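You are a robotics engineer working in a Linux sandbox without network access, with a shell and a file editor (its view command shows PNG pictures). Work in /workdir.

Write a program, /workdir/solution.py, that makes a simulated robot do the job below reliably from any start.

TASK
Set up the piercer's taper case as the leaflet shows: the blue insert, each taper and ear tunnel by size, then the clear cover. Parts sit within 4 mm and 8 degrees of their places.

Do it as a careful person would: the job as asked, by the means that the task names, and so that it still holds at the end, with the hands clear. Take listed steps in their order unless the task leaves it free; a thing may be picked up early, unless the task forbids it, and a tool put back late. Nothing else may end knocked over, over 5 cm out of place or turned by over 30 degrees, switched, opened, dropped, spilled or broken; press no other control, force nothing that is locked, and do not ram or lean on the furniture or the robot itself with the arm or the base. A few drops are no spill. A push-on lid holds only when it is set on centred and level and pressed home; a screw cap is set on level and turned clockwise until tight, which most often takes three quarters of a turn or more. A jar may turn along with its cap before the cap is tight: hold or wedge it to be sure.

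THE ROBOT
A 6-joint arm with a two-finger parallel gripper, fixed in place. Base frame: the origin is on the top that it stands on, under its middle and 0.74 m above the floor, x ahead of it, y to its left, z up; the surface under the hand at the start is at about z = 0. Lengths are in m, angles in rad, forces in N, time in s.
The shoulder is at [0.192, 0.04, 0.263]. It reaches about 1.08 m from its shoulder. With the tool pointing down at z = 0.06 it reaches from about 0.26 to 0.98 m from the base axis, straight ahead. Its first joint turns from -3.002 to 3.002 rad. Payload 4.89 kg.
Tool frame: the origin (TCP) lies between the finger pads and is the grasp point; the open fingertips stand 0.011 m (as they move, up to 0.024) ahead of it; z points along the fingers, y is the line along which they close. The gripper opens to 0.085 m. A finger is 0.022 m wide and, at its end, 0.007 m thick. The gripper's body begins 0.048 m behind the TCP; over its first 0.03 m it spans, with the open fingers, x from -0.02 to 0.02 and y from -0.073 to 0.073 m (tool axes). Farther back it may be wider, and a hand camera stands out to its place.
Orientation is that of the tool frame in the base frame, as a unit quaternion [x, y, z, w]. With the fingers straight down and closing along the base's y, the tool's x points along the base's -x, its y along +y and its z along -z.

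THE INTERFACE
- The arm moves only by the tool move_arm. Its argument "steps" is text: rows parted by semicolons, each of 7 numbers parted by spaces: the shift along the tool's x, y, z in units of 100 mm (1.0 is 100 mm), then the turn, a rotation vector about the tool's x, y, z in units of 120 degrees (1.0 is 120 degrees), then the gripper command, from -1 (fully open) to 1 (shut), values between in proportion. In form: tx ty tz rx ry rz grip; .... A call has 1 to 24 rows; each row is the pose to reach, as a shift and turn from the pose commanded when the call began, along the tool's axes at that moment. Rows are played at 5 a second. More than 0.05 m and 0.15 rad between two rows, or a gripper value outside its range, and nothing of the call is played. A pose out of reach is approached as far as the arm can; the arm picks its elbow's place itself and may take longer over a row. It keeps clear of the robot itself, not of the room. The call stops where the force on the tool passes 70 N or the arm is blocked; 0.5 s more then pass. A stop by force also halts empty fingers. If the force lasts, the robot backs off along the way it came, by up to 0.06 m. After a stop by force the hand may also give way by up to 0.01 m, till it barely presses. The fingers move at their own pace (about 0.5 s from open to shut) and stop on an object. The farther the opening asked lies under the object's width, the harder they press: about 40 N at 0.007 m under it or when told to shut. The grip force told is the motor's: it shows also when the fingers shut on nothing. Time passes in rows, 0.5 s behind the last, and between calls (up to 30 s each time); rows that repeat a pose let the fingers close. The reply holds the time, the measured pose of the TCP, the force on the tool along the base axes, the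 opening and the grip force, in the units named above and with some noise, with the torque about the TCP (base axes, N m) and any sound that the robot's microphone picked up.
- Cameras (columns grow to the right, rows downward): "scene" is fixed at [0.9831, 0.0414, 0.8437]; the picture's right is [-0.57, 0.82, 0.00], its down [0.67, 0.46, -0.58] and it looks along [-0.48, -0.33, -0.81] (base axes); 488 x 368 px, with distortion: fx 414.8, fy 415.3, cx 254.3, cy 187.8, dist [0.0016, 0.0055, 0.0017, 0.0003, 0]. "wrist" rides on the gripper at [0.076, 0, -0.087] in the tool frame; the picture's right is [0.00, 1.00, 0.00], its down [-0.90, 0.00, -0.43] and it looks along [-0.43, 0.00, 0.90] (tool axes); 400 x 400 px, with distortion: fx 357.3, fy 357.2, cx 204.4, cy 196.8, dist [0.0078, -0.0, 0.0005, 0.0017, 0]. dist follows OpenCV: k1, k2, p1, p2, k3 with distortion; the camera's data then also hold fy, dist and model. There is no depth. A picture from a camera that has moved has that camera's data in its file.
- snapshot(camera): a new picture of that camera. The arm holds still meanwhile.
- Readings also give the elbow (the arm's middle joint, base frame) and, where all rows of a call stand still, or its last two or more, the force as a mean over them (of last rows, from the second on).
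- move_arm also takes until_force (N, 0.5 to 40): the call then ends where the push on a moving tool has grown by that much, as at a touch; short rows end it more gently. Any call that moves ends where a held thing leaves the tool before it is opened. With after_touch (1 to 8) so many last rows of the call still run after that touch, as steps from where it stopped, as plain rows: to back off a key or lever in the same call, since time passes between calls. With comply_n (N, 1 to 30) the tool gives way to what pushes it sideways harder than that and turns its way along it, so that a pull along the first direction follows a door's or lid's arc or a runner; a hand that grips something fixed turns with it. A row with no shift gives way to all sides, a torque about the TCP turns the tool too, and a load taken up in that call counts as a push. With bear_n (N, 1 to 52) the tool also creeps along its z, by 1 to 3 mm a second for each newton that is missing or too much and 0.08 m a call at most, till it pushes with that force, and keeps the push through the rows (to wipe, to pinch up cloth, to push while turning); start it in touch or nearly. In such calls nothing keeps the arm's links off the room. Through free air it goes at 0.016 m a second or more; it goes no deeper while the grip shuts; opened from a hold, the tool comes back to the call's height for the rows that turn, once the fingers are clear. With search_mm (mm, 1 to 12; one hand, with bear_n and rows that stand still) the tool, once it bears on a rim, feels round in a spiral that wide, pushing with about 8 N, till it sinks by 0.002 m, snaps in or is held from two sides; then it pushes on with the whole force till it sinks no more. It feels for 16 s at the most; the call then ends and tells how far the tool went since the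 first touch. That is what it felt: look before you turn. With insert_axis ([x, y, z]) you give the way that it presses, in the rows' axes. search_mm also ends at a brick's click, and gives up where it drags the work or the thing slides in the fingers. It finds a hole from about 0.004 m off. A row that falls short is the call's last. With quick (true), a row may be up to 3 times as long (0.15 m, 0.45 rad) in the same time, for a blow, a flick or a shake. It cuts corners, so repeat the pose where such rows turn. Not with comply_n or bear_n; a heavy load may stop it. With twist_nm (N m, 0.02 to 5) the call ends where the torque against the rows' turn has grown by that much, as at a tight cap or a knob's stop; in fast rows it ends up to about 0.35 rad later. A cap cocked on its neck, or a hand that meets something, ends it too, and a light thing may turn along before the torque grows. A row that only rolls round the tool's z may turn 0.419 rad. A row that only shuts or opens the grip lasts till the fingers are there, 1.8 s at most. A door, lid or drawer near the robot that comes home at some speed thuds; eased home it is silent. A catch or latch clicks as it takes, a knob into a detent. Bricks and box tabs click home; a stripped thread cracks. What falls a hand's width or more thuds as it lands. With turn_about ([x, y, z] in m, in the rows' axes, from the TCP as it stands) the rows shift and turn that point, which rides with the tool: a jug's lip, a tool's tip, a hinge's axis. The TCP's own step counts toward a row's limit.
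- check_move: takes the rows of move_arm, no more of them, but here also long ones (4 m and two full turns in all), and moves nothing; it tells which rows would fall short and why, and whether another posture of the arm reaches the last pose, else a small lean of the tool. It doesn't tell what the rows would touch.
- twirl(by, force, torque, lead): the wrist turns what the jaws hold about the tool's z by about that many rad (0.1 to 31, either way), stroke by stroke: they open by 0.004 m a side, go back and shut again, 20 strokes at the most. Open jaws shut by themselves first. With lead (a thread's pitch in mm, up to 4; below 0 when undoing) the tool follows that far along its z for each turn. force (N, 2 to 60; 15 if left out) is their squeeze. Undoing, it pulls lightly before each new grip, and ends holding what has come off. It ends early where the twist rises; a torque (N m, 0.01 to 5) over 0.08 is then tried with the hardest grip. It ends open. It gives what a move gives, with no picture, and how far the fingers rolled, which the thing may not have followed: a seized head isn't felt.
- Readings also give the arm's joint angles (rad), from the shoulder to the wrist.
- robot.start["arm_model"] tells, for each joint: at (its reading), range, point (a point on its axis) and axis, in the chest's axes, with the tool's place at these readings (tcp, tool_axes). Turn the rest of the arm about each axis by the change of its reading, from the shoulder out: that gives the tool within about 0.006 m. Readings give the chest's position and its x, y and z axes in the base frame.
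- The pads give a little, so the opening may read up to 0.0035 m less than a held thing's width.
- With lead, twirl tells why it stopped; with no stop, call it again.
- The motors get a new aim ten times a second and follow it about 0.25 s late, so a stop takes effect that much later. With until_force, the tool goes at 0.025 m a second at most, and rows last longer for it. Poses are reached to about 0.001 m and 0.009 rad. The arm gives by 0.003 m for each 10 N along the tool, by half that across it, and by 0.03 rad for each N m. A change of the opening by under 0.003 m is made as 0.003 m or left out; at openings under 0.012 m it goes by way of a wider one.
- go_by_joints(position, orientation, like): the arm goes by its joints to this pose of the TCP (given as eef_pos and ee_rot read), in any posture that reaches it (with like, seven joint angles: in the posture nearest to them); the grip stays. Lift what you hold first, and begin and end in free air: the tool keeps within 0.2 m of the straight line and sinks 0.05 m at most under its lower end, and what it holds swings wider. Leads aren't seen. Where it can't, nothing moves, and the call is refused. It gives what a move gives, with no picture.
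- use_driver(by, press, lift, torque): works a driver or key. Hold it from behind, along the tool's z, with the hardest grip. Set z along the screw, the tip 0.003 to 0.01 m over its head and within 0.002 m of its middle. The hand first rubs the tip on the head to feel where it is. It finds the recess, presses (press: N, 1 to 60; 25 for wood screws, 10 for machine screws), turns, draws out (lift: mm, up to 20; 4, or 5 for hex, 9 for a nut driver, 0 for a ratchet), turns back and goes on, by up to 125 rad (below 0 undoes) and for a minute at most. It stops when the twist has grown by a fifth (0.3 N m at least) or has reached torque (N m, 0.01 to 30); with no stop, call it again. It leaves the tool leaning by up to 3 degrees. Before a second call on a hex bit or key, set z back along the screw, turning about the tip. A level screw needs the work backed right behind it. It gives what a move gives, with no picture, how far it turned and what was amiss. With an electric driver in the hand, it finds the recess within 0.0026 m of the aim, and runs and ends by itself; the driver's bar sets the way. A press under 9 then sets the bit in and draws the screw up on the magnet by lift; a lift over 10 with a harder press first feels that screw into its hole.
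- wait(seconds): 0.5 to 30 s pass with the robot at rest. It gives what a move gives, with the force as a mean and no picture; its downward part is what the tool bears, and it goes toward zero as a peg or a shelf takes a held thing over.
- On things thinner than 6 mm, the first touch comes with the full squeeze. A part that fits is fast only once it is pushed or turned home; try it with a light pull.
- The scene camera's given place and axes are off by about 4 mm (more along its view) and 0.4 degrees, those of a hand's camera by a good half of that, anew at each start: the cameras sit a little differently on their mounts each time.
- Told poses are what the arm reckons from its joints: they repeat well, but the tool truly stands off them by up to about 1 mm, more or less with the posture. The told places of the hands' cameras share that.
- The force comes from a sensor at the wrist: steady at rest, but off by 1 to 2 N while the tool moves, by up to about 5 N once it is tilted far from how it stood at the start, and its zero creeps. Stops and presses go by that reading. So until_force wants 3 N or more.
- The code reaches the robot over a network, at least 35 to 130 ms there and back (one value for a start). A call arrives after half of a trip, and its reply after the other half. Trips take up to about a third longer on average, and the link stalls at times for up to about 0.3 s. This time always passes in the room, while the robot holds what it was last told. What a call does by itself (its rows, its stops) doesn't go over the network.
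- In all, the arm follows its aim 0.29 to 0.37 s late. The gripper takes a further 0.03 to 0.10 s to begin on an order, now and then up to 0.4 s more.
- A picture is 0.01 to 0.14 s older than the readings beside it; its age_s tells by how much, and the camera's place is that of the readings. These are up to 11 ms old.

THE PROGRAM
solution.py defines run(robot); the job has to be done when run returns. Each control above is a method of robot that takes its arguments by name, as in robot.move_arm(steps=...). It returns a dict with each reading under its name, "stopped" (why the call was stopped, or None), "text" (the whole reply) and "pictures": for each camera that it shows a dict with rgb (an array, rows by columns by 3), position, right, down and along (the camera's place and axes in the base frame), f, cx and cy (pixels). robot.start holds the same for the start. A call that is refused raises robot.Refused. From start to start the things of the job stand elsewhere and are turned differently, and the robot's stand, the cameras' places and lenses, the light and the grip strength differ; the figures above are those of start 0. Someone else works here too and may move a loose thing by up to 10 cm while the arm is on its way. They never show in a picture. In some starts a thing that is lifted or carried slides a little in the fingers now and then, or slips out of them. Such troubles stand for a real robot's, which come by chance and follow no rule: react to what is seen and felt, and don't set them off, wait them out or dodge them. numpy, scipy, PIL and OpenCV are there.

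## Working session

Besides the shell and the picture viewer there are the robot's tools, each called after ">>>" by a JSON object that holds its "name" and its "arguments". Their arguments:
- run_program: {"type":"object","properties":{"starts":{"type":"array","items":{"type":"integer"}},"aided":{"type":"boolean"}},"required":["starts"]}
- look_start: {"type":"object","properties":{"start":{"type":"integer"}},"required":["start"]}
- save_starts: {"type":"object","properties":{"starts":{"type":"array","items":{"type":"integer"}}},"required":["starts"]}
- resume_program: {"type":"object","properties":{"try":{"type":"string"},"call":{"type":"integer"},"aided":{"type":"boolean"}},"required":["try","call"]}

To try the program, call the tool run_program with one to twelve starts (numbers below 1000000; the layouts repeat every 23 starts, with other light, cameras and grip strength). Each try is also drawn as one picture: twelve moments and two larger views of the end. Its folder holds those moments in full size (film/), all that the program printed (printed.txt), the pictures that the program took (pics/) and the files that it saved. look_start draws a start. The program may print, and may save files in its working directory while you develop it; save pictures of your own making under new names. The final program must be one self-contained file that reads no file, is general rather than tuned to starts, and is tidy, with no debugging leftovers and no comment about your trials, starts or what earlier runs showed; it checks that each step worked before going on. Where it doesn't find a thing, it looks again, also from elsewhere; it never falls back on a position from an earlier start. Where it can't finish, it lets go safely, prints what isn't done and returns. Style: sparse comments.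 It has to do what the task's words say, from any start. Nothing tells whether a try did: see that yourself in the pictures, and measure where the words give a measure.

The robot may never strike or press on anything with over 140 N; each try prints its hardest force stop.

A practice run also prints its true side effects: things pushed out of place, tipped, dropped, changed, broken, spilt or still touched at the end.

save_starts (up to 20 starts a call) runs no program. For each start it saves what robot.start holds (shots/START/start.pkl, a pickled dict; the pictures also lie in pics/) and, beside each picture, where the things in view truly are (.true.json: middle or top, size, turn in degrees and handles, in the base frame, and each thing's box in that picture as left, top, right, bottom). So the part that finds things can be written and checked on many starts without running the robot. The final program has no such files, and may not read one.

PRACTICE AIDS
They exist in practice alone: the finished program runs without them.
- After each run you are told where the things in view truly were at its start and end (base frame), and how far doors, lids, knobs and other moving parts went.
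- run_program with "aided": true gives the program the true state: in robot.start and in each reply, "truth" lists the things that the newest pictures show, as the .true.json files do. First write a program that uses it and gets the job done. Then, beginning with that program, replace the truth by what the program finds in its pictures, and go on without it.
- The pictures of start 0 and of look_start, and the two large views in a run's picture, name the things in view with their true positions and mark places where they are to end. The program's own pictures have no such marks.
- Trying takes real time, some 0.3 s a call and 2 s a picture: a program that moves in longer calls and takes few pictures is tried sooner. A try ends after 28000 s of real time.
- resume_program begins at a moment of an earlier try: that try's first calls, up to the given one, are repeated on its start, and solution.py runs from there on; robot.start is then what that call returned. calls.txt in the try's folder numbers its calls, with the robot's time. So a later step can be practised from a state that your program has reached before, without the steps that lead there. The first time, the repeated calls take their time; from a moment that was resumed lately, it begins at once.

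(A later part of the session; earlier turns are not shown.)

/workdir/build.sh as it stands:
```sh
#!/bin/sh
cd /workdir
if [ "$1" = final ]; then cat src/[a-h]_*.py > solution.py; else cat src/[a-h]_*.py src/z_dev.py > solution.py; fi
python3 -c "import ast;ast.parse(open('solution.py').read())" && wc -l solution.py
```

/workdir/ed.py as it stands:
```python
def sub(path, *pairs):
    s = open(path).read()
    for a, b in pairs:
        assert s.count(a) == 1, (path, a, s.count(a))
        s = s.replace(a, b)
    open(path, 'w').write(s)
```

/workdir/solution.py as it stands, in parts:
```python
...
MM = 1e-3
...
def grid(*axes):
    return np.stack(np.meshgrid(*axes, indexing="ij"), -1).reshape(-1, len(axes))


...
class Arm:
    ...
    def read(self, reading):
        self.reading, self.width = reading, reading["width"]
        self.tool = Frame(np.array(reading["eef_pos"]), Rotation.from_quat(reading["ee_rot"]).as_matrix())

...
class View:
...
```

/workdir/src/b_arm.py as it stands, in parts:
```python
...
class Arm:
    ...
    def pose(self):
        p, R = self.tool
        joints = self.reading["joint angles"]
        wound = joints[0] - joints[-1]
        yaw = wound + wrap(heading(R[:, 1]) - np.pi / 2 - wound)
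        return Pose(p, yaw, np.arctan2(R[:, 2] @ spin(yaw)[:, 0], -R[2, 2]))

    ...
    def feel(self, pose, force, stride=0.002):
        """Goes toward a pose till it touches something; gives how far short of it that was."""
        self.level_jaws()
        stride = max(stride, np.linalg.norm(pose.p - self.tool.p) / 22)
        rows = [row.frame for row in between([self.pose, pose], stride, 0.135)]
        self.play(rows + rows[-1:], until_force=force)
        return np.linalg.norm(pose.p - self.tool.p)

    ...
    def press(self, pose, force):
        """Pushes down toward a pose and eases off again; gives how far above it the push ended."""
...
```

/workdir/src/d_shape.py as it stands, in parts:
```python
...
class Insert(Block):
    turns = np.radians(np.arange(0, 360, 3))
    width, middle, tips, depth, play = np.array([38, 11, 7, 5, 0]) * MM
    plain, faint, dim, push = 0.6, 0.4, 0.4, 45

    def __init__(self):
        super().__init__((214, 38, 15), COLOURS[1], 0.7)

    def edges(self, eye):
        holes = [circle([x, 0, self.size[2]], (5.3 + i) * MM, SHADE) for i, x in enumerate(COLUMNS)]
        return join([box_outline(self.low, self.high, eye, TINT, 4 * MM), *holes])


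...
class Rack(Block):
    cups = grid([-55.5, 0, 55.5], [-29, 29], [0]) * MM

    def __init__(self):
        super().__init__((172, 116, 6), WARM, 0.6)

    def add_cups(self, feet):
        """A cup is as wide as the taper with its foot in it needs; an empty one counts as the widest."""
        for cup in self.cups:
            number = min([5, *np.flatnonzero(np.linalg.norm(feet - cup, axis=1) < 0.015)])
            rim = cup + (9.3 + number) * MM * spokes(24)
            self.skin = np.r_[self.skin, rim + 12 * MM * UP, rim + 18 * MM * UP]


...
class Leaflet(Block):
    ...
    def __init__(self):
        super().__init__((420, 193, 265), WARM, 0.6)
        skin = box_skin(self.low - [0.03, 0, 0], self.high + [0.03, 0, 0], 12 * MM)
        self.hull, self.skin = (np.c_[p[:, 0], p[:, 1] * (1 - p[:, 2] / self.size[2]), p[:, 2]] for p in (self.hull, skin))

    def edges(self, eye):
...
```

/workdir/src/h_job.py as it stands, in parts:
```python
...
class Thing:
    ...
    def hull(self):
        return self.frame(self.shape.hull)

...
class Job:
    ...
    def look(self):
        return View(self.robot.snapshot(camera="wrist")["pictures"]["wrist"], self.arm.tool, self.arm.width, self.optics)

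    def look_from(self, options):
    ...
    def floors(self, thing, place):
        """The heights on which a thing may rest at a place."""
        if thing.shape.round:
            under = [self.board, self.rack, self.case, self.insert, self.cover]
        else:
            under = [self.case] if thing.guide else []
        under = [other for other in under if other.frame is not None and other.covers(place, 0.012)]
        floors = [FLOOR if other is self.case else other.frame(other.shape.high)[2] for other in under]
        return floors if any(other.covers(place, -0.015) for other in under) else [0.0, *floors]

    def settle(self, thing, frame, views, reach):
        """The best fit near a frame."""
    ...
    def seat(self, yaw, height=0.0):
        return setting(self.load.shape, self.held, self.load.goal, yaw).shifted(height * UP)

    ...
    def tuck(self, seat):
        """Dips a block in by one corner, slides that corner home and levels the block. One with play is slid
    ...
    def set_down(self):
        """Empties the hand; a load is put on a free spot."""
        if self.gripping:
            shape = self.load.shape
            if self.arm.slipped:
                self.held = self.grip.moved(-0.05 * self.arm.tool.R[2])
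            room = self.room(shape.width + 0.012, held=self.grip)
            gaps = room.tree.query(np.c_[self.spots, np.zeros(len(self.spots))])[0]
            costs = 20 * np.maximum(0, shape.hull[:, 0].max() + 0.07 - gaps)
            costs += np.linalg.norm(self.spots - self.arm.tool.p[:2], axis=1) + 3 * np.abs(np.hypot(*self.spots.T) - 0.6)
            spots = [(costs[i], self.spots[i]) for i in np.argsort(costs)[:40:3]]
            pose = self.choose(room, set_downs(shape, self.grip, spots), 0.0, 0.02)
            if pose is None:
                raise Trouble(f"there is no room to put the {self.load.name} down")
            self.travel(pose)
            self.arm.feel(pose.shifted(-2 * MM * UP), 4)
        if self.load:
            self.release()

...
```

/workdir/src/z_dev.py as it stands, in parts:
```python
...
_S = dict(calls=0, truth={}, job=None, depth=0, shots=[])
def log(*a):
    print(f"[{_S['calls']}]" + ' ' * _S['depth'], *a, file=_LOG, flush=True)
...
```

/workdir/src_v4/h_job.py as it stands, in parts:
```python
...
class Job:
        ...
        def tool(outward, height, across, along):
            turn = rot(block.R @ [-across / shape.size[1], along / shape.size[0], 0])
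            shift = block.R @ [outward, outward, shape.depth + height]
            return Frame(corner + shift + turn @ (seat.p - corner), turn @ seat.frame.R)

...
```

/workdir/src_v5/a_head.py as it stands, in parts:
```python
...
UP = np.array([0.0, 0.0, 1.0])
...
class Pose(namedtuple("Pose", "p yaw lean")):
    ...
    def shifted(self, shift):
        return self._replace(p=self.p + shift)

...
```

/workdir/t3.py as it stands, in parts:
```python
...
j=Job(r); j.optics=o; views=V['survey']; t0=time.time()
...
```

```bash
cd /workdir && awk -F'[][]' '$2>=405 && $2<=452' runs/028_start93/log.txt | grep -v "way \|track " | cut -c1-170 | head -40; cat src/x_phys.py | head -60; ls runs | tail -n +20 | head -12
```

```text
[405]  pick 14 mm taper t=744.7 cpu=90
[405]   chose (747.4,-148.6,51.4) yaw -180 lean 0 gap 40.9
[411]   opening 0.0 -> 15.7 36.0
[411]  place 14 mm taper t=756.8 cpu=91
[411]   chose (594.9,-88.0,45.1) yaw -72 lean 0 gap 14.4
[415]   hold slid -2.5 [ 0.5  0.  38.6] lean 0.0 w 15.7 (595.3,-87.2,120.0) tilt 0 err [ 1.3 -4.2 -5. ] true tilt 1
[417]   hold slid -2.5 [ 0.5  0.  38.6] lean 0.0 w 15.7 (595.2,-87.7,91.1) tilt 0 err [ 1.2 -3.7 -4.9] true tilt 1
[419]   feel 4 off [-0.4 -0.1 10.7] mrad [ 2.8  1.3 -5.2] F [-1.5, -0.9, 1.1] T [0.1, -0.19, 0.02]
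[421]   hold slid -2.5 [ 0.5 -0.  38.6] lean 0.0 w 15.7 (595.1,-87.5,91.4) tilt 0 err [ 1.1 -3.5 -4.6] true tilt 0
[423]   feel 4 off [ 0.2 -0.1 11. ] mrad [-3.5 -4.   2.1] F [-0.7, -0.8, 1.2] T [0.12, -0.14, 0.02]
[425]   hold slid -2.5 [ 0.6 -0.  38.6] lean 0.0 w 15.7 (594.9,-87.5,91.2) tilt 0 err [ 0.9 -3.5 -4.8] true tilt 0
[427]   feel 4 off [ 0.2 -0.2 10.6] mrad [-3.5 -4.  -5.2] F [-0.8, -1.0, 0.7] T [0.06, -0.14, 0.03]
[429]   hold slid -2.5 [ 0.5 -0.  38.6] lean 0.0 w 15.7 (594.8,-87.3,92.1) tilt 0 err [ 0.8 -3.3 -4.9] true tilt 0
[431]   feel 4 off [-0.3  0.2 10.7] mrad [-8.8  2.3  3.2] F [0.1, -0.9, 0.9] T [0.1, -0.01, 0.04]
[433]   hold slid -2.5 [ 0.5 -0.  38.6] lean 0.0 w 15.7 (595.4,-87.6,91.3) tilt 0 err [ 1.4 -3.6 -4.7] true tilt 0
[435]   feel 4 off [-0.3 -0.5 10.7] mrad [ 3.2 -1.5  2. ] F [-0.6, -0.3, 1.2] T [0.02, -0.07, 0.03]
[437]   hold slid -2.5 [ 0.5  0.  38.6] lean 0.0 w 15.7 (594.9,-87.5,91.7) tilt 1 err [ 0.9 -3.5 -4.3] true tilt 1
[439]   feel 4 off [ 0.1  0.2 10.8] mrad [ 3.2 -1.5 -5.2] F [0.1, -0.6, 1.7] T [0.06, 0.0, 0.0]
[441]   hold slid -2.5 [ 0.6  0.  38.6] lean 0.0 w 15.7 (594.7,-87.3,91.4) tilt 0 err [ 0.7 -3.3 -4.6] true tilt 1
[443]   feel 4 off [ 0.1 -0.2  0.3] mrad [-2.3 -2.4  2.1] F [-0.1, -0.4, 0.3] T [0.05, -0.02, 0.02]
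[444]   TRUTH 14 mm taper moved [0.595, -0.086, 0.046] -> [0.595, -0.086, 0.042] tilt 0
[444]   opening 21.7 -> 22.1 0.0
[445]   released
[451]  seated 14 mm taper True q 0.42 (595.1,-86.8,41.4) tilt 1 err [ 0.1 -0.8 -0.6] true tilt 0 off [-0.4 -0.3 -0. ]
[451] install 10 mm ear tunnel t=830.6 cpu=92

def run(robot):
    a = Arm(robot); shots = []
    def st(tag):
        r = a.reading
        log(tag, 'err', (a.tool.p - a.pose.p) * 1e3, 'z', round(a.tool.p[2]*1e3,1), 'w', r['width'], r['grasp_force'], r['contact_force'], r['wrist_torque'], (r['stopped'] or '')[:60], [k for k in r if 'sound' in k or 'heard' in k])
    def snap(tag):
        r = robot.snapshot(camera='wrist')
        shots.append(dict(tag=tag, pic=r['pictures']['wrist'], reading={k: v for k, v in a.reading.items() if k not in ('pictures', 'truth')}, truth=r.get('truth')))
        pickle.dump(dict(shots=shots, truth={}), open('data.pkl', 'wb'))
    def P(x, y, z, yaw, lean=0.): return Pose(np.array([x, y, z]), yaw, lean)
    def pick(pose, w, tag, sq=0.007, z=0.17, extra=0.012):
        a.opening = w + extra
        a.move(a.pose.raised(z), pose.raised(z), pose.shifted([0, 0, 0.03])); st(tag + ' over')
        t = a.feel(pose.shifted(a.pose.p - a.tool.p), 5); st(f'{tag} down {t}'); snap(tag + ' open')
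        a.set_opening(w - sq); st(tag + ' shut'); snap(tag + ' shut')
        a.move(a.pose.raised(z), stride=0.02); st(tag + ' lifted'); snap(tag + ' lifted')
    def put(pose, w, hover, tag, z=0.17):
        a.move(pose.raised(z), pose.shifted([0, 0, hover + 0.004])); st(tag + ' over')
        a.move(pose.shifted([0, 0, hover]).shifted(a.pose.p - a.tool.p), stride=0.002); st(tag + ' hover'); snap(tag + ' hover')
        t = a.feel(a.pose.shifted([0, 0, -hover - 0.003]), 4, 0.0015); st(f'{tag} down {t} want {pose.p*1e3} at {a.tool.p*1e3}')
        if a.tool.p[2] > pose.p[2] + 0.003:
            a.play([a.pose] * 3, bear_n=8, search_mm=2); log(a.reading['text']); a.resync(); st(tag + f' searched {a.tool.p*1e3}')
        snap(tag + ' in')
        a.set_opening(w + 0.005); st(tag + ' open')
        a.move(a.pose.raised(z), stride=0.03)
    a.move(a.pose.raised(0.3), P(0.45, -0.3, 0.3, 0), P(0.72, -0.1, 0.2, 0), P(0.72, -0.1, 0.12, 0))
    for k in range(8):
        a.move(a.pose.shifted([0, 0, -0.003])); st('dz3')
    for k in range(4):
        a.move(a.pose.shifted([0, 0, -0.0015])); st('dz1.5')
    for k in range(4):
        a.feel(a.pose.shifted([0, 0, -0.006]), 5, 0.0015); st('feel6')
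    for k in range(5):
        a.move(a.pose.shifted([0, 0, 0.003]), a.pose.shifted([0.0003, 0, 0])); st('bob+x.3')
    case = Frame(np.array([0.5671, -0.2051, 0]), spin(np.radians(174.33))); cy = np.radians(174.33 - 180)
    X = np.array([-88, -56, -22, 13, 49, 86]) * MM
    pick(P(0.5533, -0.3311, 0.0065 + fingertip(0.038), np.radians(-6.53)), 0.038, 'insert', 0.003)
    put(Pose(case([0, 0.022, 0.0105 + fingertip(0.038)]), cy, 0.), 0.038, 0.012, 'insert')
    for i, x, y, z, yaw in ((0, 0.8255, -0.278, 0.006, 0.785), (1, 0.7695, -0.336, 0.006, -0.785), (5, 0.6063, -0.085, 0, 0)):
        w = 0.0118 + 0.002 * i
        pick(P(x, y, z + 0.018 + 0.024, yaw), w, f'taper{i}', z=0.17)
        put(Pose(case([X[i], 0.022, 0.004 + 0.018 + 0.024]), cy, 0.), w, 0.017, f'taper{i}')
    for i, x, y, z, yaw in ((0, 0.316, -0.253, 0.006, -1.57), (4, 0.3975, -0.136, 0, -0.5), (5, 0.4305, -0.056, 0, -0.5)):
        w = 0.0136 + 0.002 * i
        pick(P(x, y, z + 0.002 + 0.024, yaw), w, f'tunnel{i}', z=0.14)
        put(Pose(case([X[i], -0.024, 0.004 + 0.002 + 0.024]), cy - np.pi / 2, 0.), w, 0.012, f'tunnel{i}', z=0.14)
    a.opening = 0.085
    a.move(a.pose.raised(0.25), P(0.269, -0.28, 0.25, -np.pi / 2), P(0.269, -0.27, 0.16, -np.pi / 2, 0.5)); snap('coverside')
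    a.move(P(0.269, -0.33, 0.2, -np.pi / 2), P(0.269, -0.367, 0.2, 0)); snap('covertop')
    pick(P(0.269, -0.367, 0.1035 + 0.024, np.radians(-1)), 0.012, 'cover', z=0.26, extra=0.03)
    log(robot.wait(seconds=1)['contact_force'])
    a.move(Pose(case([0, 0, 0.26]), cy, 0.)); snap('cover high')
    put(Pose(case([0, 0, 0.004 + 0.1035 + 0.024]), cy, 0.), 0.03, 0.013, 'cover', z=0.26); snap('end')
011_start0
012_start0
012_start1
012_start2
012_start9
013_start1
014_start1
015_start0
015_start1
015_start10
015_start11
015_start2
```

```bash
cd /workdir && grep -h SOUND runs/028*/log.txt | sed 's/.*SOUND//' | sort | uniq -c; cat > body.py <<'EOF'
P=j.insert; seat=j.seat(a.pose.yaw)
def T(tag):
    j.look(); log('T',tag,_S['truth']['insert']['centre'],_S['truth']['insert']['foot_top_z'],_S['truth']['case']['foot_top_z'],'dz',(a.tool.p[2]-seat.p[2])*1e3,robot.wait(seconds=1)['contact_force'])
a.feel(seat.shifted(.010*UP),6,.004); T('above'); j.tuck(seat); T('tucked'); a.feel(seat,4); T('felt')
a.feel(seat.shifted(.012*UP),30); T('lifted without press')
a.feel(seat,4); T('felt again')
for F in (10,20,30,45):
    a.press(seat,F); T(f'pressed {F}')
a.feel(seat.shifted(.004*UP),30); T('lifted 4')
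a.feel(seat.shifted(.015*UP),30); T('lifted 15')
EOF
python3 mkresume.py 028_start100 58 body.py
```

```text
      2  ['heard: thud']
1645 solution.py
resume 028_start100 at 57
```

>>> {"name": "resume_program", "arguments": {"try": "028_start100", "call": 57, "aided": true}}

```text
start 100: the program ran to its end; ended at 177 s after 41 calls; force stops 0; side effects: wj insert is still touched; picture: runs/029_start100/film.png
truly, at the start (base frame, m): taper case middle [0.664, -0.157, 0.007], turned 85.0 degrees; taper insert middle [0.7, -0.325, 0.008], turned -180.0 degrees; taper middle [0.962, -0.177, 0.041], turned 170.0 degrees; ear tunnel middle [0.46, -0.228, 0.014], turned -180.0 degrees; taper middle [0.897, -0.225, 0.042], turned 170.0 degrees; ear tunnel middle [0.536, -0.084, 0.008], turned 117.0 degrees; taper middle [1.007, -0.244, 0.044], turned 170.0 degrees; ear tunnel middle [0.363, -0.209, 0.008], turned 97.0 degrees; taper middle [1.017, -0.187, 0.045], turned 170.0 degrees; ear tunnel middle [0.348, -0.16, 0.008], turned -119.0 degrees; taper middle [0.952, -0.235, 0.047], turned 170.0 degrees; ear tunnel middle [0.514, -0.228, 0.014], turned -180.0 degrees; taper middle [0.813, -0.135, 0.042], turned -102.0 degrees; ear tunnel middle [0.487, -0.025, 0.008], turned -84.0 degrees; case cover middle [0.439, -0.393, 0.058], turned 157.0 degrees
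truly, at the end (base frame, m): taper case middle [0.666, -0.155, 0.007], turned 85.0 degrees; taper insert middle [0.643, -0.154, 0.029], turned 86.0 degrees; taper middle [0.962, -0.177, 0.041], turned 170.0 degrees; taper middle [0.897, -0.225, 0.042], turned 170.0 degrees; ear tunnel middle [0.536, -0.084, 0.008], turned 117.0 degrees; taper middle [1.007, -0.244, 0.044], turned 170.0 degrees; ear tunnel middle [0.363, -0.209, 0.008], turned 97.0 degrees; taper middle [1.017, -0.187, 0.045], turned 170.0 degrees; ear tunnel middle [0.348, -0.16, 0.008], turned -119.0 degrees; taper middle [0.952, -0.235, 0.047], turned 170.0 degrees; taper middle [0.813, -0.135, 0.042], turned -102.0 degrees; ear tunnel middle [0.487, -0.025, 0.008], turned -84.0 degrees; case cover middle [0.439, -0.393, 0.058], turned 157.0 degrees; drip board middle [0.46, -0.201, 0.003], turned -180.0 degrees; drying rack middle [0.957, -0.206, 0.009], turned 170.0 degrees; leaflet middle [0.844, -0.472, 0.133], turned -176.0 degrees
```

```bash
cd /workdir && grep -h " T \|press\|STOP\|SOUND" runs/029*/log.txt | cut -c1-200
```

```text
[60] T above [0.643, -0.155, 0.022] [0.014, 0.03] [0.0, 0.014] dz 10.501414409431863 [-0.1, -0.2, -0.9]
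[67] T tucked [0.642, -0.154, 0.013] [0.004, 0.023] [0.0, 0.014] dz 2.0014144094318636 [-0.3, 0.8, 2.3]
[68] feel 4 off [-0.1  0.3  1.1] mrad [-1.2  2.3  3.1] F [-1.9, -0.1, 4.8] T [-0.08, 0.02, 0.08]
[70] T felt [0.642, -0.154, 0.013] [0.005, 0.021] [0.0, 0.014] dz 1.1014144094318583 [-1.7, -0.1, 4.6]
[71] feel 30 off [ 0.6 -0.7 -2.3] mrad [ 0.5  9.3 -5.4] F [0.2, -0.1, -1.5] T [0.01, 0.03, -0.02]
[73] T lifted without press [0.643, -0.155, 0.021] [0.013, 0.029] [0.0, 0.014] dz 9.701414409431862 [0.2, 0.0, -1.7]
[74] feel 4 off [0.3 0.4 3.1] mrad [ 1.5 -0.6  3.1] F [-0.3, 0.6, 0.4] T [-0.01, -0.1, -0.03]
[76] T felt again [0.642, -0.154, 0.015] [0.006, 0.023] [0.0, 0.014] dz 3.10141440943186 [0.2, 0.7, 0.3]
[78] press 10 -1.3 [[-0.3, -0.8, 3.9], [2.1, -1.0, -0.3]]
[80] T pressed 10 [0.643, -0.154, 0.013] [0.004, 0.022] [0.0, 0.014] dz -1.298585590568141 [2.2, -0.8, 0.6]
[82] press 20 -1.4 [[-4.1, 1.6, 15.2], [-0.1, -0.8, 0.4]]
[84] T pressed 20 [0.643, -0.154, 0.013] [0.004, 0.022] [0.0, 0.014] dz -1.298585590568141 [-0.2, -0.7, 0.3]
[86] press 30 -1.4 [[-7.9, 2.7, 25.0], [-0.2, -0.7, 0.3]]
[88] T pressed 30 [0.643, -0.154, 0.013] [0.004, 0.022] [0.0, 0.014] dz -1.298585590568141 [-0.2, -0.4, 0.3]
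[90] press 45 -1.5 [[-11.8, 4.5, 37.1], [-0.4, -0.6, 0.2]]
[92] T pressed 45 [0.643, -0.154, 0.013] [0.004, 0.022] [0.0, 0.014] dz -1.298585590568141 [-0.4, -0.5, 0.2]
[95] T lifted 4 [0.643, -0.154, 0.018] [0.009, 0.027] [0.0, 0.014] dz 3.4014144094318617 [-0.1, 0.3, -1.8]
[98] T lifted 15 [0.643, -0.154, 0.029] [0.021, 0.038] [0.0, 0.014] dz 15.301414409431862 [0.3, -0.5, -1.7]
```

```bash
cd /workdir && python3 - <<'EOF'
from ed import sub
sub('src/d_shape.py',
('plain, faint, dim, push = 0.6, 0.4, 0.4, 45','plain, faint, dim, push = 0.6, 0.4, 0.4, 20'),
('''    cups = grid([-55.5, 0, 55.5], [-29, 29], [0]) * MM
''','''    cups, brim = grid([-55.5, 0, 55.5], [-29, 29], [0]) * MM, 18 * MM
'''),
('rim + 12 * MM * UP, rim + 18 * MM * UP]','rim + (self.brim - 6 * MM) * UP, rim + self.brim * UP]'))
sub('src/h_job.py',
('''for other in under]
        return floors''','''for other in under]
        if self.rack in under and thing.attempts > 1:
            floors.append(Rack.brim)
        return floors'''))
EOF
./build.sh final; awk 'length>120{print FILENAME":"FNR": "length}' src/[a-h]_*.py; python3 -m pyflakes solution.py 2>&1 | head; python3 - <<'EOF'
import re,ast,collections
s=open('/workdir/solution.py').read()
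names=collections.Counter(re.findall(r'[A-Za-z_]\w*',s))
t=ast.parse(s); defs=set()
for n in ast.walk(t):
    if isinstance(n,(ast.FunctionDef,ast.ClassDef)): defs.add(n.name)
    if isinstance(n,ast.Name) and isinstance(n.ctx,ast.Store): defs.add(n.id)
    if isinstance(n,ast.Attribute) and isinstance(n.ctx,ast.Store): defs.add(n.attr)
    if isinstance(n,ast.arg): defs.add(n.arg)
print([d for d in defs if names[d]==1])
EOF
grep -n "^[^ #]" solution.py | grep -B1 "^.*# ---" | head -0; grep -n -B3 "^# ---" solution.py | cut -c1-80
```

```text
1551 solution.py
src/d_shape.py:194: 123
src/h_job.py:111: 121
src/h_job.py:426: 121
python3.13: No module named pyflakes
['__call__', 'run', '__matmul__']
80-        return Pose(*(a + share * (b - a) for a, b in zip(self, other)))
81-
82-
83:# ---------------------------------------------------------------- the arm
--
240-    def grip(self):
241-        self.set_opening(0.0)
242-        self.hold = self.width
243:# ---------------------------------------------------------------- pictures
--
364-COLOURS = [Tint(hue, 0.4, True) for hue in (274, 213, 144, 43, 337)] + [WARM
365-
366-
367:# ---------------------------------------------------------------- the thing
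--
641-        return self.visible(join(parts), eye)
642-
643-
644:# ---------------------------------------------------------------- fitting a
--
753-                  reaches=(3, 3, 2, 2, 1.5, 1.5), mount_spread=[2] * 3 + [0.
754-
755-
756:# ---------------------------------------------------------------- finding t
--
838-    return fit
839-
840-
841:# ---------------------------------------------------------------- planning
--
1024-                yield cost + far + 0.1 * abs(winding(pose)), pose
1025-
1026-
1027:# ---------------------------------------------------------------- the job
```

```bash
cd /workdir && python3 - <<'EOF'
from ed import sub
sub('src/d_shape.py',
('''        self.hull, self.skin = (np.c_[p[:, 0], p[:, 1] * (1 - p[:, 2] / self.size[2]), p[:, 2]] for p in (self.hull, skin))
''','''        self.hull, self.skin = (np.c_[x, y * (1 - z / self.size[2]), z] for x, y, z in (self.hull.T, skin.T))
'''))
sub('src/h_job.py',
('''        return View(self.robot.snapshot(camera="wrist")["pictures"]["wrist"], self.arm.tool, self.arm.width, self.optics)
''','''        picture = self.robot.snapshot(camera="wrist")["pictures"]["wrist"]
        return View(picture, self.arm.tool, self.arm.width, self.optics)
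'''),
('''            costs += np.linalg.norm(self.spots - self.arm.tool.p[:2], axis=1) + 3 * np.abs(np.hypot(*self.spots.T) - 0.6)
''','''            costs += np.linalg.norm(self.spots - self.arm.tool.p[:2], axis=1)
            costs += 3 * np.abs(np.hypot(*self.spots.T) - 0.6)
'''))
open('src/b_arm.py','a').write('\n\n')
EOF
./build.sh final; awk 'length>120' solution.py; grep -n "open(\|pickle\|truth\|log(" solution.py; grep -n "print(" solution.py; tail -14 solution.py; rm -rf src_v6; cp -r src src_v6; md5sum solution.py
```

```text
1555 solution.py
330:            self.layers = {tint: np.dstack([amount / tint.strength, np.log(image + 0.08)]).astype(np.float32)}
1531:                print(f"Trying again, as {trouble}.")
1553:            print(f"Stopped: {trouble}.")
1555:    print("Not in place: " + ", ".join(wanting) if wanting else "The case is set up.")
            if self.load:
                self.release()
        self.arm.move(self.arm.pose.raised(0.2))


def run(robot):
    job = Job(robot)
    for stage in (job.work, job.withdraw):
        try:
            stage()
        except Exception as trouble:
            print(f"Stopped: {trouble}.")
    wanting = [part.name for part in job.parts if not part.placed]
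    print("Not in place: " + ", ".join(wanting) if wanting else "The case is set up.")
7e113fa4f454235986d159409fe0fd9b  solution.py
```

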